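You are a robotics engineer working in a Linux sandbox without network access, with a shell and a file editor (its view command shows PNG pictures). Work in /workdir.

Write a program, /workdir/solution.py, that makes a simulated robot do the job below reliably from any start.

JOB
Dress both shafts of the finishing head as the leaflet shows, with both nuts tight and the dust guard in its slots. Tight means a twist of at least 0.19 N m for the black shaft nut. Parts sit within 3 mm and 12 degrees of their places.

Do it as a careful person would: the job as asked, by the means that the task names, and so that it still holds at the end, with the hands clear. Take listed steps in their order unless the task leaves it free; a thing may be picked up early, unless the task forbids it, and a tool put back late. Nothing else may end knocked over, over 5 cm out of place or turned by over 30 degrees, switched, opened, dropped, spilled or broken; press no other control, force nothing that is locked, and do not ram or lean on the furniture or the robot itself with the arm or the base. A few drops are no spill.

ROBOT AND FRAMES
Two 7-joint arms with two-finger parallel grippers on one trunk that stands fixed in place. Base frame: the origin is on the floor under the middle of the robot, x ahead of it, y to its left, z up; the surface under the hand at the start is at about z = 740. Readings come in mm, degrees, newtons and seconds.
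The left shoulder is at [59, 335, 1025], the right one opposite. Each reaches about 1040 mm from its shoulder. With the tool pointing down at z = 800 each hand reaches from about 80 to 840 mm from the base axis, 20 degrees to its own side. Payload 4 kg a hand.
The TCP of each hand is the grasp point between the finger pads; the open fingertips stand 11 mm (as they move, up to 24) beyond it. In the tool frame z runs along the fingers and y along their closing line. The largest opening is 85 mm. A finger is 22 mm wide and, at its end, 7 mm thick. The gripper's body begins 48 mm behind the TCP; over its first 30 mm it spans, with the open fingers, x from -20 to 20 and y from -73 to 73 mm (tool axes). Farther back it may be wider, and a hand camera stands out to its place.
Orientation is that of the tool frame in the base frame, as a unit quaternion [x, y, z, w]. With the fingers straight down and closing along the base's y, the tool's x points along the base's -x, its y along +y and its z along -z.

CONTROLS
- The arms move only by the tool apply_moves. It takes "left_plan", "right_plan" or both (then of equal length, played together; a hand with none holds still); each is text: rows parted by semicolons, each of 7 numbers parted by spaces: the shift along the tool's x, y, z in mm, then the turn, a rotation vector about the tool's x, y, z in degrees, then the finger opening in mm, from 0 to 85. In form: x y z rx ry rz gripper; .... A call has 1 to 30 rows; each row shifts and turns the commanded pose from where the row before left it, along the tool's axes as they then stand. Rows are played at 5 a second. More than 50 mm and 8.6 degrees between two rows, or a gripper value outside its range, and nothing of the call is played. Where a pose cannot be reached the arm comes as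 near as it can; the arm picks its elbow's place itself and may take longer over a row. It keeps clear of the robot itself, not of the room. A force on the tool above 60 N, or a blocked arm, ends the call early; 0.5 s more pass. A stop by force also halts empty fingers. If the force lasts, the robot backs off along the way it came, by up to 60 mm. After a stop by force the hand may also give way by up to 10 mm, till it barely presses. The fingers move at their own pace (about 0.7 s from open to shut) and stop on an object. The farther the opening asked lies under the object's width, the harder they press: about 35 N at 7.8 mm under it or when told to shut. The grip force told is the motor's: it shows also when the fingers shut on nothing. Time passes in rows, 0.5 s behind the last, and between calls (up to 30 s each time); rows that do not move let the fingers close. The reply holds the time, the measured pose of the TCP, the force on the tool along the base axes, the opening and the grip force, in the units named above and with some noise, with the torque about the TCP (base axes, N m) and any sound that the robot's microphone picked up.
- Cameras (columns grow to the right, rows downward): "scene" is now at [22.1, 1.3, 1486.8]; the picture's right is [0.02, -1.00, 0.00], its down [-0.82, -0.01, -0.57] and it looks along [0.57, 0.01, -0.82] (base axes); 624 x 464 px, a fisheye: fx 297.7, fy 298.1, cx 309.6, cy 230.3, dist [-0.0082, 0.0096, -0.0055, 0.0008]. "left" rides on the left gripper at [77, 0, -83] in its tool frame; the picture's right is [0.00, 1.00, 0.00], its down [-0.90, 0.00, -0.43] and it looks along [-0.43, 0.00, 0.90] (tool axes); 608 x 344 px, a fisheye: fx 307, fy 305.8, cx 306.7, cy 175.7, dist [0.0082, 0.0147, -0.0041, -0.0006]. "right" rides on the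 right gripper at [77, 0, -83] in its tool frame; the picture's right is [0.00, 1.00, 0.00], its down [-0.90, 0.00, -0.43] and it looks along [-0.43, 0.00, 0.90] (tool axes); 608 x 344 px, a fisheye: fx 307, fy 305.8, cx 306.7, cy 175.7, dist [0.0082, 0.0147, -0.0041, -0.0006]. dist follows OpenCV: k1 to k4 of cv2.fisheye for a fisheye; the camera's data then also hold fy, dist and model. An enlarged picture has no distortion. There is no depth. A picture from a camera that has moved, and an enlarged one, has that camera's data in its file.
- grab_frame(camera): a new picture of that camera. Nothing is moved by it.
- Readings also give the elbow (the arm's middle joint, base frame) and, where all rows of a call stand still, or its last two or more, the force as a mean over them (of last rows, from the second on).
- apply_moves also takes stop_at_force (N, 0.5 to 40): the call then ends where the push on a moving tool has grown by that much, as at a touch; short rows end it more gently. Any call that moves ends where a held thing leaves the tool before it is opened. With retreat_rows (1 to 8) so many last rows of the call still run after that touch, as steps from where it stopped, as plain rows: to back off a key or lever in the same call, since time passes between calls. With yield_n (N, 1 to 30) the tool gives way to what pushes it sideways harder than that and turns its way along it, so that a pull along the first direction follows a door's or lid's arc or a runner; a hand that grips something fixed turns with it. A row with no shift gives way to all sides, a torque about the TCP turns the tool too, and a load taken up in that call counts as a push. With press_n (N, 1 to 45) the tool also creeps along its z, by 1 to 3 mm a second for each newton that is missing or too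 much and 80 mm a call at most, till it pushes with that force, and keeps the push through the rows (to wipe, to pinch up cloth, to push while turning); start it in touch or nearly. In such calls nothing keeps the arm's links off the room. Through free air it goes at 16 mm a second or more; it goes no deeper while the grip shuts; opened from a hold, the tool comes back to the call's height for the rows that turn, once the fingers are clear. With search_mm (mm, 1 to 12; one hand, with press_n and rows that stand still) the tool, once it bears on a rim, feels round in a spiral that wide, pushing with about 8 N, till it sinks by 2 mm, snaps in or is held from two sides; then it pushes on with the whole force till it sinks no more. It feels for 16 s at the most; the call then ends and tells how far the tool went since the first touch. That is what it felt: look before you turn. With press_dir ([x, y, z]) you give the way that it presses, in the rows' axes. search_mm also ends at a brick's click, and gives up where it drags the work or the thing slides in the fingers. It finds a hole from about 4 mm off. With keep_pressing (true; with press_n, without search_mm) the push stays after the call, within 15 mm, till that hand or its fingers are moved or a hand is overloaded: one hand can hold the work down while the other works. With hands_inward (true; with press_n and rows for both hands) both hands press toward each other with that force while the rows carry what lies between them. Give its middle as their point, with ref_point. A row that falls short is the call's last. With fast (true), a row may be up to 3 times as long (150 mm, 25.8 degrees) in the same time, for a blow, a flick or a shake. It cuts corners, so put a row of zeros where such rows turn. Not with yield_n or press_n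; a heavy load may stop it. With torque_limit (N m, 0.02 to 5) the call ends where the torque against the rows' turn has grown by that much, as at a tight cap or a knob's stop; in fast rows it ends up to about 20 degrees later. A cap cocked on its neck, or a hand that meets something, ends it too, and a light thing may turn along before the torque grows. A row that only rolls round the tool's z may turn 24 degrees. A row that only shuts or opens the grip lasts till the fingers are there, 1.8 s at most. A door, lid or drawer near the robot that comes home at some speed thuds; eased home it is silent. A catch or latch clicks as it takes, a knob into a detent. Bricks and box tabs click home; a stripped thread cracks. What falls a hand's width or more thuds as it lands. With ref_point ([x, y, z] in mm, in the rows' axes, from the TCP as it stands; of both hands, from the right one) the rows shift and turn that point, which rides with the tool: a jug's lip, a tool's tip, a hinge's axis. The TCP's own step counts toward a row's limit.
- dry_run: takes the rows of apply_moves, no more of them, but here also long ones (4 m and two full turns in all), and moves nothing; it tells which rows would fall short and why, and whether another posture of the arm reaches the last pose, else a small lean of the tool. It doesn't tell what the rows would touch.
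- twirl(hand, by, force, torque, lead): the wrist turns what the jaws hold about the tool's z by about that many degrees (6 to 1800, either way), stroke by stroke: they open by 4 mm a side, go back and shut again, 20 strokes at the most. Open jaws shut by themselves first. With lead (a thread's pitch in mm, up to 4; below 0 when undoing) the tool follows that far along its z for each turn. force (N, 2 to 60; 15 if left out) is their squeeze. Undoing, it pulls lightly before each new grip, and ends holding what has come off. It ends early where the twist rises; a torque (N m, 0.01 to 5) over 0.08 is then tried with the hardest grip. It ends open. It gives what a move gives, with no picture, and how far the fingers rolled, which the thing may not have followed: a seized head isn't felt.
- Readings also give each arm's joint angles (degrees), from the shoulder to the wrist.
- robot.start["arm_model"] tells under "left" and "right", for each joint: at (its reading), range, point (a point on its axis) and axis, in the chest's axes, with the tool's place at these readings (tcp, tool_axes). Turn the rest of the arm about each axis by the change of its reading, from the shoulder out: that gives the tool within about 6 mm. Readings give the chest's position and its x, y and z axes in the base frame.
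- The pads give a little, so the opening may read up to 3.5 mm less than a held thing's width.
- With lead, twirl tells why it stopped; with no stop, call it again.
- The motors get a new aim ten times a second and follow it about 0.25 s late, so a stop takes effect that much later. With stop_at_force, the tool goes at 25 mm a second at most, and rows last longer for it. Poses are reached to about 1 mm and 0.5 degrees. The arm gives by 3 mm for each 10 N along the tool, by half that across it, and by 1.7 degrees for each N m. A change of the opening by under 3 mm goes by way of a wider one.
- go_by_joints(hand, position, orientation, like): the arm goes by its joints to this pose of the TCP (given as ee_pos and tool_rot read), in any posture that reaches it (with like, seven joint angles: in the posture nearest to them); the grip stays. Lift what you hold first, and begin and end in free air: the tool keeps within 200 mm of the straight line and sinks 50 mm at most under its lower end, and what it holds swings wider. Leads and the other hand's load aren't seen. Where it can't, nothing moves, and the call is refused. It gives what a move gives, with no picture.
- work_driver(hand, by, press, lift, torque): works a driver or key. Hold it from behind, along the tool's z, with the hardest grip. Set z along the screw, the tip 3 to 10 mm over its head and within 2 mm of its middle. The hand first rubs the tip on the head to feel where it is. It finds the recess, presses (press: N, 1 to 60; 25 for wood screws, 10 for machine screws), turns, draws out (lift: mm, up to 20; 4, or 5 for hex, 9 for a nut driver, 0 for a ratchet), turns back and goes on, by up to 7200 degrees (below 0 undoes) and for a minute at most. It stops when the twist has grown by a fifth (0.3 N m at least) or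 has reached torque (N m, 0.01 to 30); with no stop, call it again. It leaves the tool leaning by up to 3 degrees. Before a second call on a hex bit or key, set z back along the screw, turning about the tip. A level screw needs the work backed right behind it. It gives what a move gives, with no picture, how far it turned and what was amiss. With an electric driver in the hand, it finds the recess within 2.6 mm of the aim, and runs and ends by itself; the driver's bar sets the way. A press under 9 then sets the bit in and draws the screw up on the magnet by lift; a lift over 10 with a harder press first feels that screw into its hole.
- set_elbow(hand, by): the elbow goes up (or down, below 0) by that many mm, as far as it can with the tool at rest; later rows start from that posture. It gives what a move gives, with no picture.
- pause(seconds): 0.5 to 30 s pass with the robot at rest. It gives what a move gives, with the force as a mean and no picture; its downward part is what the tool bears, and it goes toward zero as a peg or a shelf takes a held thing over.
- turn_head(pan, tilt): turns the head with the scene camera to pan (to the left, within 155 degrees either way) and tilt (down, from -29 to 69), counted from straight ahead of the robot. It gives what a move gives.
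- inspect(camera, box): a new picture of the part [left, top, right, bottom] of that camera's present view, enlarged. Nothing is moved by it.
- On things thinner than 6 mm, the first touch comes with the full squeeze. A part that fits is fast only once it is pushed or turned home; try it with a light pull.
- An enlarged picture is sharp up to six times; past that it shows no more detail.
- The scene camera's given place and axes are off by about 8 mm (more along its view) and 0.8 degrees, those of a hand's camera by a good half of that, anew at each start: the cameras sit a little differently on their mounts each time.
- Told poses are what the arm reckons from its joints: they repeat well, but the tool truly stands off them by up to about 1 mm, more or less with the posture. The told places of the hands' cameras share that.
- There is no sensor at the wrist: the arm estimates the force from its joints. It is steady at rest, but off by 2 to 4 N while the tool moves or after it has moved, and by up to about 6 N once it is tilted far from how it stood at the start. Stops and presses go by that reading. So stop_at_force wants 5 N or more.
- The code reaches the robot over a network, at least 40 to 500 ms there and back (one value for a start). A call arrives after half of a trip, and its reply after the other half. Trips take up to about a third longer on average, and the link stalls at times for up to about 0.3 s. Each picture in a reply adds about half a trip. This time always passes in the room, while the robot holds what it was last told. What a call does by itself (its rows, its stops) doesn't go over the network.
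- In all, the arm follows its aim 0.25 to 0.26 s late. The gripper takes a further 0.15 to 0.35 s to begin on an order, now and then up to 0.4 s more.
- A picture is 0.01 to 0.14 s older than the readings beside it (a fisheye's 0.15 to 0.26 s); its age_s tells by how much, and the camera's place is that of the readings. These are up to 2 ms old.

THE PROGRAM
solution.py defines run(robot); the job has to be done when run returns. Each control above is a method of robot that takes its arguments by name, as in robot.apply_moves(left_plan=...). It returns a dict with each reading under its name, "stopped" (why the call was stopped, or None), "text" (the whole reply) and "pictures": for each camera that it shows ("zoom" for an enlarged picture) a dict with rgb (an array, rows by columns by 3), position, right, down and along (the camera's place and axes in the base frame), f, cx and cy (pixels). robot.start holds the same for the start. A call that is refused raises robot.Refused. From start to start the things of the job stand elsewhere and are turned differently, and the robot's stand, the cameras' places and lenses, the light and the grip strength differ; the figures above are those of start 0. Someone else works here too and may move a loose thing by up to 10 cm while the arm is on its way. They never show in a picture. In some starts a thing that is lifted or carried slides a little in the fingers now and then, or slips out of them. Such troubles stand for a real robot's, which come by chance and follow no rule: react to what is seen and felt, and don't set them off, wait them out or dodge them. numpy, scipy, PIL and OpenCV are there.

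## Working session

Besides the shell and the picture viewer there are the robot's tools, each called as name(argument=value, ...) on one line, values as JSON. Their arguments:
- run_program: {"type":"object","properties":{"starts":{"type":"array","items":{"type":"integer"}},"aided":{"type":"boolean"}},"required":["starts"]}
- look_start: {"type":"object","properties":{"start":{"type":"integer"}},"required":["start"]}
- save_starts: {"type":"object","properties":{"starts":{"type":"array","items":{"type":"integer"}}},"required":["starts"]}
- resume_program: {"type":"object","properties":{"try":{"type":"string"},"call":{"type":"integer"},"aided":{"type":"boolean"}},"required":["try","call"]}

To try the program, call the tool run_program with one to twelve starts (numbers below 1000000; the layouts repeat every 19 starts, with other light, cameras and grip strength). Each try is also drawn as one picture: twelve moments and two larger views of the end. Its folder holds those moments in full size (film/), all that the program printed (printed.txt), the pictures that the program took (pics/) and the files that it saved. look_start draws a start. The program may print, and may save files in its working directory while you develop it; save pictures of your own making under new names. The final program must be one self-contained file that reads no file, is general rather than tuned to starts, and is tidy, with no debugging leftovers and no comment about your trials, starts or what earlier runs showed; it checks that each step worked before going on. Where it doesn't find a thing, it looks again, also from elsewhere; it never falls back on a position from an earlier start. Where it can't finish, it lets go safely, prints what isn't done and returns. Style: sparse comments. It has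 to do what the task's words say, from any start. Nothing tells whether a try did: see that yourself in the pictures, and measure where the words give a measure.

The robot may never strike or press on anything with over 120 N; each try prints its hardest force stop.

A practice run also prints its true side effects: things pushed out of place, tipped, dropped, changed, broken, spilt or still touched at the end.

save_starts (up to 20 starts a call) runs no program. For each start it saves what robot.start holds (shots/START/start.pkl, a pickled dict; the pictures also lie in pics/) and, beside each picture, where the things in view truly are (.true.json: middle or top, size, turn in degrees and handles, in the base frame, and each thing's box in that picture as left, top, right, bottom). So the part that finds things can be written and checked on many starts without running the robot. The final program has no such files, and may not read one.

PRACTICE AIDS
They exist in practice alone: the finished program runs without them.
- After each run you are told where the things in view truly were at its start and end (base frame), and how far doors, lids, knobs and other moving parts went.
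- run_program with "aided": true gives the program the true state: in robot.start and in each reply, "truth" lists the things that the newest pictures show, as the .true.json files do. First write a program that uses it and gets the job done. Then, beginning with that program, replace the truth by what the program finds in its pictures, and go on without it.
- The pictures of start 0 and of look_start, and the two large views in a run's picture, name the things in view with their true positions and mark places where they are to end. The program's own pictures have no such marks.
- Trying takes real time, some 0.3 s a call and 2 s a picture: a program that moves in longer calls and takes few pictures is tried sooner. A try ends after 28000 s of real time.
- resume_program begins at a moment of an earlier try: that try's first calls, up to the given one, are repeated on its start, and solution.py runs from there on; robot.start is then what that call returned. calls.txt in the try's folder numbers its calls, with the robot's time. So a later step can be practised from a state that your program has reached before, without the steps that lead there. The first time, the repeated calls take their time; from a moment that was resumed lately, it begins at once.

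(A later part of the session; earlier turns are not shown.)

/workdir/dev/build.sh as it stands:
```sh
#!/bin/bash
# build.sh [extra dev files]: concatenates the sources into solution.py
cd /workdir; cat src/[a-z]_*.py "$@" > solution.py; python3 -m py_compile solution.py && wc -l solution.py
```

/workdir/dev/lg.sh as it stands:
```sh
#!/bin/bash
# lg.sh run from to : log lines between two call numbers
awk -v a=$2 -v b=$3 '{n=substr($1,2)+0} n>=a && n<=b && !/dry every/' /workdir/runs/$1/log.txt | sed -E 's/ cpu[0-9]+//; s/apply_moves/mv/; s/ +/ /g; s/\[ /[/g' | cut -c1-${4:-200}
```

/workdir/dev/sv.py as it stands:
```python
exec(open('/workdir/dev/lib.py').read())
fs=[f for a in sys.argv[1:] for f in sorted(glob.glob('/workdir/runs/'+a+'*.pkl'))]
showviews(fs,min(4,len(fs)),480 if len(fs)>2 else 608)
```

run_program(starts=[4,12,17,1], aided=true)

```text
start 4: the program ran to its end; ended at 160 s after 96 calls; force stops 0; side effects: none; picture: runs/031_start4/film.png
truly, at the start (base frame, mm): steel flange middle [509.0, -138.0, 758.0], turned 76.0 degrees; red scouring drum middle [749.0, 197.0, 770.0], turned 3.0 degrees; orange spacer middle [549.0, -64.0, 760.0], turned -172.0 degrees; blue scouring drum middle [538.0, 344.0, 766.0], turned -135.0 degrees; orange spacer middle [660.0, -262.0, 760.0], turned 141.0 degrees; brass edge burnisher middle [657.0, 323.0, 763.0], turned -6.0 degrees; steel flange middle [540.0, 191.0, 758.0], turned 47.0 degrees; steel flange middle [674.0, 145.0, 758.0], turned 163.0 degrees; black bristle wheel middle [765.0, -321.0, 770.0], turned 154.0 degrees; orange spacer middle [831.0, -214.0, 746.0], turned -90.0 degrees; white cloth mop middle [540.0, -414.0, 764.0], turned 40.0 degrees; orange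 spacer middle [829.0, -123.0, 746.0], turned -42.0 degrees; green felt wheel middle [543.0, -265.0, 768.0], turned 116.0 degrees; steel flange middle [524.0, 84.0, 758.0], turned 120.0 degrees; yellow dust guard middle [772.0, -30.0, 806.0], turned -90.0 degrees; black shaft nut middle [495.0, -63.0, 755.0], turned -168.0 degrees
truly, at the end (base frame, mm): steel flange middle [509.0, -138.0, 758.0], turned 76.0 degrees; red scouring drum middle [749.0, 197.0, 770.0], turned 3.0 degrees; orange spacer middle [549.0, -64.0, 760.0], turned -172.0 degrees; blue scouring drum middle [538.0, 344.0, 766.0], turned -135.0 degrees; orange spacer middle [660.0, -262.0, 760.0], turned 141.0 degrees; brass edge burnisher middle [657.0, 323.0, 763.0], turned -6.0 degrees; steel flange middle [540.0, 191.0, 758.0], turned 47.0 degrees; steel flange middle [674.0, 145.0, 758.0], turned 163.0 degrees; black bristle wheel middle [765.0, -321.0, 770.0], turned 154.0 degrees; orange spacer middle [831.0, -214.0, 746.0], turned -90.0 degrees; white cloth mop middle [540.0, -414.0, 764.0], turned 40.0 degrees; orange spacer middle [829.0, -123.0, 746.0], turned -42.0 degrees; green felt wheel middle [543.0, -265.0, 768.0], turned 116.0 degrees; steel flange middle [524.0, 84.0, 758.0], turned 120.0 degrees; yellow dust guard middle [724.0, -30.0, 816.0], turned -90.0 degrees; black shaft nut middle [495.0, -63.0, 755.0], turned -168.0 degrees
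The finishing head is dressed.
[96 160s cpu17 p27] end

start 12: the program ran to its end; ended at 158 s after 102 calls; force stops 0; side effects: none; picture: runs/031_start12/film.png
truly, at the start (base frame, mm): steel flange middle [471.0, -129.0, 744.0], turned -42.0 degrees; red scouring drum middle [699.0, 125.0, 770.0], turned -47.0 degrees; orange spacer middle [660.0, -359.0, 760.0], turned -116.0 degrees; blue scouring drum middle [483.0, 167.0, 764.0], turned -80.0 degrees; orange spacer middle [751.0, -378.0, 760.0], turned -174.0 degrees; brass edge burnisher middle [489.0, 91.0, 758.0], turned -175.0 degrees; steel flange middle [594.0, 8.0, 758.0], turned -146.0 degrees; steel flange middle [680.0, 8.0, 758.0], turned 104.0 degrees; black bristle wheel middle [736.0, -498.0, 770.0], turned 76.0 degrees; white cloth mop middle [501.0, -496.0, 768.0], turned 76.0 degrees; orange spacer middle [845.0, -362.0, 746.0], turned -5.0 degrees; green felt wheel middle [560.0, -360.0, 768.0], turned -55.0 degrees; steel flange middle [745.0, 30.0, 758.0], turned -90.0 degrees; yellow dust guard middle [772.0, -180.0, 806.0], turned -90.0 degrees; black shaft nut middle [473.0, -33.0, 748.0], turned 124.0 degrees; black shaft nut middle [560.0, -176.0, 762.0], turned 77.0 degrees
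truly, at the end (base frame, mm): steel flange middle [471.0, -129.0, 744.0], turned -42.0 degrees; red scouring drum middle [699.0, 125.0, 770.0], turned -47.0 degrees; orange spacer middle [660.0, -359.0, 760.0], turned -116.0 degrees; blue scouring drum middle [483.0, 167.0, 764.0], turned -80.0 degrees; orange spacer middle [751.0, -378.0, 760.0], turned -174.0 degrees; brass edge burnisher middle [489.0, 91.0, 758.0], turned -175.0 degrees; steel flange middle [594.0, 8.0, 758.0], turned -146.0 degrees; steel flange middle [680.0, 8.0, 758.0], turned 104.0 degrees; black bristle wheel middle [736.0, -498.0, 770.0], turned 76.0 degrees; orange spacer middle [858.0, -261.0, 746.0], turned 26.0 degrees; white cloth mop middle [501.0, -496.0, 768.0], turned 76.0 degrees; orange spacer middle [845.0, -362.0, 746.0], turned -5.0 degrees; green felt wheel middle [560.0, -360.0, 768.0], turned -55.0 degrees; steel flange middle [745.0, 30.0, 758.0], turned -90.0 degrees; yellow dust guard middle [724.0, -180.0, 816.0], turned -90.0 degrees; black shaft nut middle [473.0, -33.0, 748.0], turned 124.0 degrees
[41 55s cpu3 p20] TROUBLE the left arm finds no clear way
[45 59s cpu3 p21] TROUBLE the left arm finds no clear way
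The finishing head is dressed.
[102 158s cpu20 p36] end

start 17: the program ran to its end; ended at 162 s after 96 calls; force stops 0; side effects: none; picture: runs/031_start17/film.png
truly, at the start (base frame, mm): steel flange middle [569.0, 223.0, 758.0], turned -74.0 degrees; red scouring drum middle [768.0, 308.0, 770.0], turned 37.0 degrees; orange spacer middle [617.0, -190.0, 760.0], turned 96.0 degrees; blue scouring drum middle [523.0, -57.0, 770.0], turned -146.0 degrees; orange spacer middle [661.0, -428.0, 746.0], turned 8.0 degrees; brass edge burnisher middle [550.0, 82.0, 763.0], turned 82.0 degrees; steel flange middle [476.0, 66.0, 744.0], turned -1.0 degrees; steel flange middle [489.0, 232.0, 753.0], turned -73.0 degrees; black bristle wheel middle [686.0, -279.0, 770.0], turned -173.0 degrees; white cloth mop middle [521.0, -344.0, 769.0], turned 68.0 degrees; orange spacer middle [567.0, 19.0, 760.0], turned 98.0 degrees; green felt wheel middle [527.0, -210.0, 768.0], turned -130.0 degrees; steel flange middle [745.0, 168.0, 758.0], turned -33.0 degrees; yellow dust guard middle [772.0, -30.0, 806.0], turned -90.0 degrees; black shaft nut middle [552.0, 152.0, 762.0], turned 97.0 degrees; black shaft nut middle [803.0, -209.0, 762.0], turned 47.0 degrees
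truly, at the end (base frame, mm): steel flange middle [569.0, 223.0, 758.0], turned -74.0 degrees; red scouring drum middle [768.0, 308.0, 770.0], turned 37.0 degrees; orange spacer middle [617.0, -190.0, 760.0], turned 96.0 degrees; blue scouring drum middle [523.0, -57.0, 770.0], turned -146.0 degrees; orange spacer middle [661.0, -428.0, 746.0], turned 8.0 degrees; brass edge burnisher middle [550.0, 82.0, 763.0], turned 82.0 degrees; steel flange middle [476.0, 66.0, 744.0], turned -1.0 degrees; steel flange middle [489.0, 232.0, 753.0], turned -73.0 degrees; black bristle wheel middle [686.0, -279.0, 770.0], turned -173.0 degrees; orange spacer middle [828.0, -110.0, 746.0], turned 37.0 degrees; white cloth mop middle [521.0, -344.0, 769.0], turned 68.0 degrees; orange spacer middle [567.0, 19.0, 760.0], turned 98.0 degrees; green felt wheel middle [527.0, -210.0, 768.0], turned -130.0 degrees; steel flange middle [745.0, 168.0, 758.0], turned -33.0 degrees; yellow dust guard middle [724.0, -30.0, 816.0], turned -90.0 degrees; black shaft nut middle [552.0, 152.0, 762.0], turned 97.0 degrees
The finishing head is dressed.
[96 162s cpu18 p27] end

start 1: the program ran to its end; ended at 173 s after 106 calls; force stops 0; side effects: none; picture: runs/031_start1/film.png
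truly, at the start (base frame, mm): steel flange middle [485.0, 118.0, 758.0], turned 169.0 degrees; red scouring drum middle [717.0, 295.0, 770.0], turned 11.0 degrees; orange spacer middle [634.0, -360.0, 746.0], turned 2.0 degrees; blue scouring drum middle [439.0, 362.0, 765.0], turned 41.0 degrees; orange spacer middle [639.0, -146.0, 760.0], turned -52.0 degrees; brass edge burnisher middle [606.0, 301.0, 763.0], turned -106.0 degrees; steel flange middle [482.0, 217.0, 758.0], turned -107.0 degrees; steel flange middle [605.0, 204.0, 758.0], turned 136.0 degrees; black bristle wheel middle [767.0, -271.0, 768.0], turned -126.0 degrees; orange spacer middle [518.0, 48.0, 760.0], turned 163.0 degrees; white cloth mop middle [500.0, -367.0, 764.0], turned -24.0 degrees; orange spacer middle [807.0, -91.0, 746.0], turned 167.0 degrees; green felt wheel middle [506.0, -185.0, 768.0], turned 37.0 degrees; steel flange middle [706.0, 189.0, 758.0], turned 81.0 degrees; yellow dust guard middle [722.0, 20.0, 806.0], turned -90.0 degrees; black shaft nut middle [415.0, 47.0, 748.0], turned -76.0 degrees
truly, at the end (base frame, mm): steel flange middle [485.0, 118.0, 758.0], turned 169.0 degrees; red scouring drum middle [717.0, 295.0, 770.0], turned 11.0 degrees; orange spacer middle [634.0, -360.0, 746.0], turned 2.0 degrees; blue scouring drum middle [439.0, 362.0, 765.0], turned 41.0 degrees; orange spacer middle [639.0, -146.0, 760.0], turned -52.0 degrees; brass edge burnisher middle [606.0, 301.0, 763.0], turned -106.0 degrees; steel flange middle [482.0, 217.0, 758.0], turned -107.0 degrees; steel flange middle [605.0, 204.0, 758.0], turned 136.0 degrees; black bristle wheel middle [767.0, -271.0, 768.0], turned -126.0 degrees; orange spacer middle [518.0,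 48.0, 760.0], turned 163.0 degrees; white cloth mop middle [500.0, -367.0, 764.0], turned -24.0 degrees; orange spacer middle [807.0, -91.0, 746.0], turned 167.0 degrees; green felt wheel middle [506.0, -185.0, 768.0], turned 37.0 degrees; steel flange middle [706.0, 189.0, 758.0], turned 81.0 degrees; yellow dust guard middle [674.0, 20.0, 816.0], turned -90.0 degrees; black shaft nut middle [415.0, 47.0, 748.0], turned -76.0 degrees
The finishing head is dressed.
[106 173s cpu25 p29] end
```

```bash
cd /workdir; for s in 4 1; do n=$(grep "=====" runs/031_start$s/log.txt | head -1 | sed -E 's/^\[([0-9]+).*/\1/'); bash dev/lg.sh 031_start$s $n 200 170 | grep -v "dry\|go_by"; done; python3 dev/sv.py 031_start4/v024 031_start4/v025 031_start4/v026 031_start4/v027
```

```text
[67 97s p21] survey blue[-127 374 11]0.81 red[84 227 16]0.85 brass[-9 353 9]0.80 steel[-142 114 5]0.67 steel[-126 221 5]0.67 steel[9 175 5]0.66 steel[-156 -108 5]0.74 dar
[67 97s p21] ===== the dust guard in its slots
[68 97s p22] guard [107. -0.2 -1.2] [0.1 0.8 0.1] guess [106.5 -0.3 -0.6] 0.93
[70 114s p22] mv r [93.6 0.6 153.4] F [-1.2 0.2 2.6] w 35.6 0.1 j [15 67 -5 21 -14 81 75] 
[72 118s p22] mv r {'stop_at_force': 7} [98.4 0.5 100.9] F [-1.2 1. 1.1] w 35.6 0.1 j [15 69 -5 26 -14 74 77] 
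[73 119s p22] mv r [98.9 0.2 100. ] F [-0.1 -0.6 1.3] w 4.8 41.3 j [15 69 -5 26 -13 74 77] 
[74 120s p22] mv r [97.9 0.3 100.1] F [-0.1 0. -0.1] w 19.9 0.1 j [15 69 -5 27 -13 74 77] 
[75 122s p22] mv r [98.5 0.2 115.4] F [-0.5 -1. 0.2] w 19.9 0.0 j [15 69 -5 25 -13 76 77] 
[76 123s p22] mv r [98.5 0.2 115.3] F [-0.7 -0.3 0. ] w 5.3 41.8 j [15 69 -5 25 -13 76 77] 
[76 123s p22] forced slide
[77 125s p22] mv r {'stop_at_force': 12} [95.1 0.3 154.2] F [-0.3 -2. -1.6] w 4.8 41.4 j [15 68 -5 21 -13 82 75] 
[79 126s p23] guard [104. -0.1 39.3] [0.2 -4.8 0.5] guess [103.9 0.4 53.3] 0.86
[80 129s p23] mv r {'stop_at_force': 12} [94.9 1. 168.1] F [-0.5 0.2 0.1] w 4.8 42.4 j [15 67 -5 19 -13 84 74] 
[82 130s p24] guard [104. 0.3 52.5] [0. -4.5 -0.2] guess [103.8 0.3 53.1] 0.91
[83 133s p24] mv r {'stop_at_force': 12} [59.3 1.3 169.4] F [-0.8 -0.9 -0.4] w 4.8 41.3 j [15 63 -6 28 -14 83 74] 
[85 135s p25] guard [59.6 1.5 53.3] [0.3 0. 0.2] guess [59.4 0.8 53.3] 0.88
[86 137s p25] mv r [59.1 0.3 168.5] F [-0.2 0.1 0.5] w 4.8 41.7 j [15 63 -6 28 -14 83 74] 
[87 139s p25] mv r {'stop_at_force': 6} [59.8 0.2 143.6] F [0.1 -0.4 1. ] w 4.8 41.4 j [15 63 -4 32 -16 79 75] stopped in row 8 (right hand): the force on the tool change
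[88 148s p25] mv r {'press_n': 8, 'press_dir': [-0.3395, -0.0104, 0.9405], 'search_mm': 3} [55.5 -0. 125.5] F [-0.9 0.1 3.5] w 4.8 41.6 j [15 61 -5 39 -15 72 77] stopped 
[89 149s p25] mv r {'stop_at_force': 6} [58.5 -0. 125.3] F [-1.4 -1.4 5.5] w 4.8 41.7 j [15 64 -5 34 -15 76 76] 
[90 149s p26] guard [58.9 -0.2 9.5] [0.3 0.2 0.4] guess [58.7 0.1 9.6] 0.89
[91 152s p26] mv r [58.4 -0. 125.3] F [-0.4 -0.7 1.1] w 14.8 0.0 j [15 64 -5 34 -15 76 76] 
[92 153s p26] mv r [58.5 -0. 158.9] F [0.3 -0.6 1.4] w 14.8 0.1 j [15 63 -5 30 -15 81 74] 
[94 155s p26] mv r [-13.5 -33.2 339.8] F [-0.8 -1.9 -0.7] w 14.8 0.0 j [14 46 -6 31 -14 96 70] 
[96 160s p27] guard [59.6 -0.4 8.5] [0.1 0.7 0.2] guess [59. 0. 9.] 0.95
[96 160s p27] end
[77 118s p23] survey blue[-176 342 11]0.81 red[102 275 16]0.83 brass[-9 281 9]0.76 steel[-133 197 5]0.65 steel[-130 98 5]0.66 steel[-10 184 5]0.59 steel[91 169 5]0.56 dar
[77 118s p23] ===== the dust guard in its slots
[78 118s p24] guard [106.9 -0.4 -0.7] [0. 0.7 -0. ] guess [106.7 -0.3 -0.3] 0.89
[80 131s p24] mv l [106.3 0.2 150.8] F [-0.3 1.1 -0.3] w 36.0 0.0 j [11 67 -33 26 12 83 66] 
[82 135s p24] mv l {'stop_at_force': 7} [107.3 -0.5 101.1] F [-0.3 2.5 0.9] w 36.0 0.0 j [10 69 -33 32 12 75 67] 
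[83 136s p24] mv l [107.1 -0.4 101.1] F [-1.2 2.6 0. ] w 4.8 33.7 j [10 69 -33 33 12 74 67] 
[84 137s p24] mv l [107.1 -0.4 101.1] F [-1.1 2.6 0.1] w 20.0 0.0 j [10 69 -33 33 12 74 67] 
[85 138s p24] mv l [107.1 -0.2 116.2] F [0. 2. 1.1] w 20.0 0.0 j [10 68 -33 32 12 76 67] 
[86 139s p24] mv l [107.1 -0.2 115.7] F [-0.5 1.7 1.5] w 4.8 34.0 j [10 68 -33 32 12 76 67] 
[86 139s p24] forced slide
[87 141s p24] mv l {'stop_at_force': 12} [107.6 -0.9 155.6] F [0.9 2.5 -1.1] w 4.8 33.9 j [11 67 -33 26 12 82 66] 
[89 142s p25] guard [107.8 -0.9 39.6] [-0.2 -0.1 -0.3] guess [107.8 -0.8 53.8] 0.81
[90 145s p25] mv l {'stop_at_force': 12} [106.8 -1.3 169.4] F [-0.5 1.1 -0.5] w 4.8 33.5 j [12 66 -33 24 12 84 66] 
[92 146s p26] guard [106.8 -1. 53.3] [-0.1 0.1 -0.1] guess [106.8 -1.2 53.6] 0.83
[93 149s p26] mv l {'stop_at_force': 12} [59.4 -0.2 169. ] F [0.8 2.1 -0.9] w 4.8 33.7 j [7 57 -34 47 11 72 63] 
[95 150s p27] guard [59.5 -0.8 52.5] [-0.1 0.3 -0.3] guess [59.4 -0.3 52.9] 0.87
[96 152s p27] mv l [58.6 0.5 169.8] F [-0.8 2.5 0. ] w 4.8 34.0 j [7 57 -34 47 11 72 63] 
[97 154s p27] mv l {'stop_at_force': 6} [58.9 0.4 143.7] F [0. 2.4 0.1] w 4.8 33.5 j [7 58 -34 50 11 68 63] stopped in row 8 (left hand): the force on the tool changed by
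[98 162s p27] mv l {'press_n': 8, 'press_dir': [-0.3387, 0.0068, 0.9409], 'search_mm': 3} [58.9 -0.9 125.6] F [-0.5 -0.2 1.1] w 4.8 34.4 j [7 59 -33 51 11 66 63] stopped 
[99 163s p27] mv l {'stop_at_force': 6} [59.1 -0.9 125.6] F [-2.3 1.4 3.6] w 4.8 33.5 j [7 59 -33 51 11 66 63] 
[100 163s p28] guard [59.8 -0.8 9.3] [0.1 0.1 0.1] guess [59.8 -0.5 9.6] 0.89
[101 166s p28] mv l [59. -0.8 125.5] F [-0.8 2.6 0.4] w 14.8 0.2 j [7 59 -33 51 11 66 63] 
[102 167s p28] mv l [58.5 -0.3 158.5] F [0.9 2.3 -0.2] w 14.8 0.0 j [7 57 -33 48 10 70 63] 
[104 169s p28] mv l [58.6 -1.4 319.8] F [1.1 0.4 0.7] w 14.8 0.1 j [15 58 -32 13 10 102 62] 
[106 173s p29] guard [59.6 -0.5 8.8] [-0.1 0.7 -0. ] guess [59. 0. 9.] 0.94
[106 173s p29] end
```

```bash
cd /workdir; sed -n 135,202p src/e_bench.py; sed -n 262,290p src/e_bench.py; sed -n 146,316p src/f_plan.py
```

```text
    def survey(self, view):
        """Note the loose parts that a picture shows, and return them."""
        misfits, free, seen = colour_misfits(view), view.open.copy(), []
        least = np.minimum(np.min(list(misfits.values()), axis=0), 9)
        floor, beyond = np.ones((2, *free.shape), np.uint8)
        view.paint(floor, grid([TABLE[0][0], 400], [-700, TABLE[1][1]], [TABLE_Z]))
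        view.paint(beyond, grid([TABLE[0][0], 400], [-700, TABLE[1][1]], [TABLE_Z, 20]))
        misfits['dark'][floor > 0], free[beyond > 0] = np.inf, 0
        for hull in [corners(TRAY), self.leaflet.out(corners(LEAFLET_STAND)), self.guard.pose.out(GUARD.hull),
                     *self.shaft_hulls()]:
            view.paint(free, hull)
        for part in self.parts:
            pixels = view.project(part.pose.out(part.kind.hull))
            if view.shows(pixels).all() and view.sample(free, pixels[None]).all():
                part.credit *= 0.3
        xs, ys = np.arange(-230, 340, 2.0), np.arange(-600, 420, 2.0)
        plane = grid(xs, ys, [5])
        pixels = view.project(plane).reshape(len(ys), len(xs), 2)
        inside = view.shows(pixels)
        for kind in sorted(set(KIT), key=lambda kind: (-kind.radius, kind.name)):
            mask = misfits[kind.colour] <= least
            size = int(kind.radius) // 2 * 2 + 1
            disc = cv2.getStructuringElement(cv2.MORPH_ELLIPSE, (size, size)).astype(np.float32)
            flat = view.sample((mask & (free > 0)).astype(np.float32), pixels) * inside
            fill = cv2.filter2D(flat, -1, disc / disc.sum(), borderType=cv2.BORDER_CONSTANT)
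            for _ in range(self.wanted(kind) and self.wanted(kind) + 5):
                if fill.max() < 0.3:
                    break
                middle = plane[fill.argmax()]
                fill[np.linalg.norm(plane - middle, axis=1).reshape(fill.shape) < 1.6 * kind.radius] = 0
                if view.shows(view.project(middle + circle(0.8 * kind.radius, 0, 12)[:, :3])).mean() < 0.8:
                    continue
                credit, pose = identify([view], misfits[kind.colour] < least + 4, kind, middle,
                                        0.4 * kind.radius + 4, 0.58)
                if credit > 0.4:
                    view.paint(free, pose.out(1.06 * kind.hull))
                    seen.append(self.note(kind, pose, credit))
        for kind in set(KIT):
            for surplus in sorted(self.loose(kind), key=lambda part: -part.credit)[self.wanted(kind):]:
                self.parts.remove(surplus)
        return [part for part in seen if part in self.parts]

    def note(self, kind, pose, credit):
        near = [part for part in self.loose(kind) if np.linalg.norm(part.middle - pose.out(kind.middle)) < 28]
        part = near[0] if near else Part(kind, pose)
        if credit >= part.credit:
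            part.pose, part.credit = pose, credit
        if not near:
            self.parts.append(part)
        return part

    def obstacles(self, skip):
        """Each obstacle's bounding corners and distance function, with a margin for what is unsure."""
        boxes = [(Pose(), TABLE, 0), (Pose(), (np.add(BOARD[0], -1.5), np.add(BOARD[1], (1.5, 1.5, 0))), 0),
                 (Pose(), PLATE, 2), (Pose(), HOUSING, 2), (Pose(), TRAY, 3),
                 (Pose(), ((-60, -1200, -14), (600, TRAY[0][1], 160)), 0),
                 (Pose(), ((SLOT_X - 7, -SLOT_Y - 12, 0), (SLOT_X + 7, SLOT_Y + 12, SLOT_Z)), 1),
                 (self.leaflet, LEAFLET_STAND, 8)]
        boxes += [(Pose([0, sign * SHAFT_Y, 0]), ((-6, -6, 0), (6, 6, SQUARE_TOP[side] + STUD)), 2)
                  for side, sign in SIDES.items()]
        found = [(pose.out(corners(box)), lambda points, pose=pose, box=box, margin=margin:
                  box_distance(pose.into(points), *box) - margin) for pose, box, margin in boxes]
        found += [(part.pose.out(part.kind.hull), lambda points, part=part, margin=margin:
                   part.kind.distance(part.pose.into(points)) - margin)
                  for parts, margin in ((self.parts, 2), ([self.guard], 5), (self.fitted(), 0))
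                  for part in parts if part is not skip]
        return found

    """(support, pose) of a part in the fingers; where it is not as expected, it may have slid or turned."""
    guesses = match(view, kind.round_outline, [expected], 8, 2.0)
    slack = (4, 4, 0.05, 0.05, 0.05, 1) if kind is NUT else (4, 4, 1.5, 2, 2, 20)
    fit, pose = settle([view], kind, guesses[0], slack) if guesses else (0, None)
    if fit > 0.6:
        return fit, pose
    middle = expected @ Pose(kind.middle)
    guesses = [middle.shifted(-sunk * UP) @ Pose(axes=tipping(axis)) @ Pose(-kind.middle)
               for axis in cone([0, 12, 24, 36]) for sunk in (0, 6)]
    fits = [settle([view], kind, guess) for guess in match(view, kind.round_outline, guesses, 14, 1.5)[:4]]
    return max([(fit + 0.08, pose), *fits], key=lambda item: item[0])


def find_on_shaft(view, kind, seat, top):
    """(support, pose) of the part of this kind that sits on a shaft between seat and top."""
    mask = colour_mask(view, kind)
    view.paint(view.open, seat.out(grid([-6.5, 6.5], [-6.5, 6.5], [kind.height, top - seat.p[2]])))
    guesses = [seat.shifted(z * UP) for z in np.arange(0, top - seat.p[2], 1.5)]
    guesses.sort(key=lambda pose: -support(view, kind.round_outline, pose, 1.0))
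    fits = [settle([view], kind, pose, (0.4, 0.4, 2, 2, 2, 1), square=False) for pose in [seat, *guesses[:3]]]
    return max((fit for fit in fits if colour_share(view, mask, kind, fit[1]) > 0.4),
               key=lambda item: item[0], default=(0.0, None))
                if face.z[2] < -0.4 or abs(pick.axes[2, 1]) > 0.6 or pick.axes[2, 0] < -0.6:
                    continue
                approach = self.approach(pick)
                cost = max(arm.strain(pick), arm.strain(approach[0])) + 3 * abs(pick.axes[2, 1])
                cost += sum(2 * max(0, 1 - pick.gap(failed)[1] / 45) for failed in part.failed)
                found.append((cost + LEANS[lean], (heading, Load(kind, grip.inv(), inverted), approach)))
        return found

    def crowding(self, part, approach):
        width = 2 * part.kind.grip_radius
        poses = [approach[-1], *between(approach[-1], approach[-2::-1], 11, 9)]
        room = self.bench.clearance(poses, hand_points(min(85, width + SPARE)), part, 8)
        shut = self.bench.clearance(poses[:1], finger_points(width), part, 8)[0]
        return np.inf if min(room.min(), shut) < 0.2 else (8 - room[1:].min()) / 3

    def depth(self, load, side, turn):
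        """How low the hand can take a part on a shaft."""
        if load.kind is NUT:
            return self.bench.seat(side) + THREAD - 1
        levels = np.r_[np.arange(tip(side) + HOVER, self.bench.seat(side) + 4, -9), self.bench.seat(side) + 1.5]
        poses = [shaft(side, z) @ spin(turn) @ load.held.inv() for z in levels]
        room = self.bench.clearance(poses, hand_points(min(85, 2 * load.kind.grip_radius + SPARE)), cap=3)
        return levels[max(0, np.argmax(np.r_[room, 0] < 1) - 1)]

    def on_shaft(self, arm, load, side, turns):
        """Poses to let a part go at on a shaft: (cost, pose), the best first."""
        seat, depths = self.bench.seat(side), {}

        def drop(turn):
            depths[turn] = self.depth(load, side, turn)
            return (depths[turn] - seat) / 20 if depths[turn] < min(seat + 60, tip(side) - 5) else np.inf

        candidates = [(max(arm.strain(shaft(side, z) @ spin(turn) @ load.held.inv())
                           for z in (seat, tip(side) + HOVER)), turn) for turn in turns]
        return ((cost, shaft(side, depths[turn]) @ spin(turn)) for cost, turn in cheapest_first(candidates, drop))

    def on_board(self, arm, load, side, skip=None):
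        """Poses to set a part down at, on a free patch of the board near its shaft."""
        kind = load.kind
        spots = grid(range(-120, 101, 20), range(-300, 301, 20), [0])
        spots = spots[(abs(spots[:, :2] - [-10, 0]) < np.array([135, 345]) - kind.radius).all(1)]
        ring = np.c_[circle(kind.radius - 3, 24, 12)[:, :3], np.zeros(12)]
        ring = np.vstack([ring, ring - [0, 0, 18, 0]])
        room = self.bench.clearance([Pose(spot) for spot in spots], ring[:12], skip, 24)
        room[self.bench.clearance([Pose(spot) for spot in spots], ring[12:], skip, 6) < 5.9] = 0
        costs = (24 - room) / 4 + np.linalg.norm(spots - shaft(side, 0).p, axis=1) / 150
        stance = Pose(axes=rot(-90 * load.inverted * load.held.axes[1])) @ Pose(-kind.middle)
        stance = stance.shifted((1 - stance.out(kind.hull)[:, 2].min()) * UP)

        def hands(place):
            """The tool as it lets go; a part left on its edge will be taken from the other side."""
            return [place @ spin(turn) @ stance @ load.held.inv() for turn in (0, 180)[:1 + load.inverted]]

        def crowding(place):
            poses = [pose.shifted(z * UP) for z in (0, 8, 20, 40) for pose in hands(place)]
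            room = self.bench.clearance(poses, hand_points(min(85, 2 * kind.grip_radius + SPARE)), skip, 8)
            return np.inf if room.min() < 0.2 else (8 - room[len(poses) // 4:].min()) / 3

        places = [(costs[k], Pose(spots[k]) @ spin(turn))
                  for k in np.argsort(costs)[:25 + 50 * load.inverted] if room[k] > 8 for turn in range(0, 360, 30)]
        candidates = [(cost + sum(map(arm.strain, hands(place))), place) for cost, place in places]
        return ((cost, place @ stance) for cost, place in cheapest_first(candidates, crowding))

    def plans(self, arms, parts, side, relay):
        """Ways to take one of these parts to a shaft, or to the board, the best first."""
        goals = {}

        def goal(arm, part, lean, heading, load):
            """The best end for a grip, shared between grips that differ by the part's symmetry."""
            period = 10 if part.kind.bore or relay else 90
            key = arm, lean, heading % period, load.inverted
            if key not in goals:
                plain = Load(part.kind, (spin(heading % period) @ grip_pose(part.kind, lean)).inv(), load.inverted)
                ends = (self.on_board(arm, plain, side, part) if relay else
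                        self.on_shaft(arm, plain, side, range(0, 360, period)))
                cost, pose = next(ends, (np.inf, Pose()))
                goals[key] = cost, pose @ plain.held.inv()
            return goals[key][0], goals[key][1] @ load.held

        def extra(item):
            arm, part, lean, heading, load, approach = item
            cost = np.inf if load.inverted and not relay else goal(arm, part, lean, heading, load)[0]
            return cost + self.crowding(part, approach) if cost < np.inf else cost

        leans = [0] if parts[0].kind is NUT and not relay else LEANS
        candidates = [(cost + len(part.failed) + (part.credit < 0.3), (arm, part, lean, *pick))
                      for arm in arms for part in parts for lean in leans for cost, pick in self.picks(arm, part, lean)]
        for cost, (arm, part, lean, heading, load, approach) in cheapest_first(candidates, extra):
            yield Plan(cost, arm, part, load, approach, goal(arm, part, lean, heading, load)[1], relay)

    def workable(self, plan, side):
        """Whether the arm has a posture for each end of a plan."""
        hand = hand_points(min(85, 2 * plan.part.kind.grip_radius + SPARE))
        end = plan.goal @ plan.load.held.inv()
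        hover = end.shifted(UP * (50 if plan.relay else tip(side) + HOVER - plan.goal.p[2]))
        return (any(self.descents(plan.arm, plan.approach, hand)) and
                any(self.descents(plan.arm, [hover, end], np.vstack([hand, plan.load.points()]), plan.part)))

    def plan(self, arms, parts, side):
        """The best workable plan; by way of the board where no grip serves at both ends."""
        for relay in (False, True):
            for plan in islice(self.plans(arms, parts, side, relay), 25):
                if self.workable(plan, side):
                    return plan
        return None

    def hooks(self, arms, part, point):
        """Ways to set a fingertip's corner at a point by a part: (cost, (arm, opening, pose)), the best first."""
        hands, candidates = {opening: hand_points(opening) for opening in (0, 70)}, []
        for heading, lean, roll, opening in grid(HEADINGS, [20, 30, 42, 55], range(-90, 91, 30), list(hands)):
            axes = attitude(heading, lean) @ rot([0, 0, roll])
            across = np.array([-1, 1]) * (opening / 2 + 7.5)
            ends = grid([-PAD_HALF, PAD_HALF], across, [finger_tip(opening)]) @ axes.T
            lowest = ends[ends[:, 2] < ends[:, 2].min() + 1]
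            if np.ptp(lowest, axis=0).max() < 16:
                pose = Pose(point - lowest.mean(0), axes)
                candidates += [(max(arm.strain(pose.shifted(60 * UP)), arm.strain(pose)) + abs(lean - 42) / 25
                                + (len(lowest) > 1) + opening / 70, (arm, opening, pose)) for arm in arms]

        def crowding(item):
            _, opening, pose = item
            room = self.bench.clearance([pose.shifted(z * UP) for z in range(0, 61, 15)], hands[opening], part, 8).min()
            return (8 - room) / 2 if room > 1 else np.inf

        return cheapest_first(candidates, crowding)

    def pulls(self, arms, part, side):
        """Shifts that slide a part to where it can be gripped: (cost, shift), the best first."""
        start, middle = part.pose, part.middle
        floor = floor_height(start.out(part.kind.hull)).min()
        ring = np.c_[circle(part.kind.radius - 4, 0, 12)[:, :3], np.zeros(12)]

        def worth(pull):
            path = [Pose([*(middle + share * pull)[:2], floor + 6]) for share in np.linspace(0.3, 1, 6)]
            end = path[-1].p
            rolls = part.on_edge and abs(unit(pull) @ start.z) < 0.95
            if overhang(end) > -40 or rolls or self.bench.clearance(path, ring, part, 3).min() < 0:
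                return np.inf
            part.pose = Pose([*end[:2], floor_height(end[None])[0]])
            plan = next(self.plans(arms, [part], side, True), None)
            part.pose = start
            return plan.cost / 2 if plan else np.inf

        vain = [pull for origin, pull in self.pulled if np.linalg.norm(origin - middle) < 10]
        pulls = [spin(turn).out([length, 0, 0]) for length in (40, 70, 110) for turn in range(0, 360, 20)]
        return cheapest_first([(np.linalg.norm(pull) / 30 + 3 * sum(angle_between(pull, old) < 35 for old in vain), pull)
                               for pull in pulls], worth)

    def drag(self, arms, part, side):
        """How to pull a part into the open by its hole, or to lay it flat: arm, opening and way; or None."""
        kind, hooks = part.kind, []
        face = part.pose.z * np.sign(part.pose.z[2])
        for _, pull in islice(self.pulls(arms, part, side), 10):
            if part.on_edge:
                point, slope = part.middle + (kind.radius - 5) * UP - (kind.height / 2 + 14) * unit(pull), 0 * UP
            else:
                point, fall = part.middle + kind.height / 2 * face - 3 * UP, max(0, face @ unit(pull) / face[2])
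                slope = 0.6 * kind.radius * (unit(pull) - fall * UP) / max(1, fall)
            if part.on_edge or not hooks:
                hooks = [hook for _, hook in islice(self.hooks(arms, part, point), 40)]
            for arm, opening, pose in hooks:
                hand = hand_points(opening)
                way = [pose.shifted(shift) for shift in (60 * UP, 0, slope, pull + slope[2] * UP, pull + 60 * UP)]
                room = self.bench.clearance(between(pose, way[2:], 12, 9), hand, part, 8)
                if room.min() > 1 and arm.strain(way[-2]) < np.inf and any(self.descents(arm, way, hand)):
                    self.pulled.append((part.middle, pull))
                    return arm, opening, way
        return None

    def guard_plans(self, arms):
        """Grips on the guard's top edge: (cost, (arm, load, the guard's way to the slots)), the best first."""
```

```bash
cd /workdir; bash dev/build.sh dev/xd.py dev/xs.py
```

```text
2129 solution.py
```

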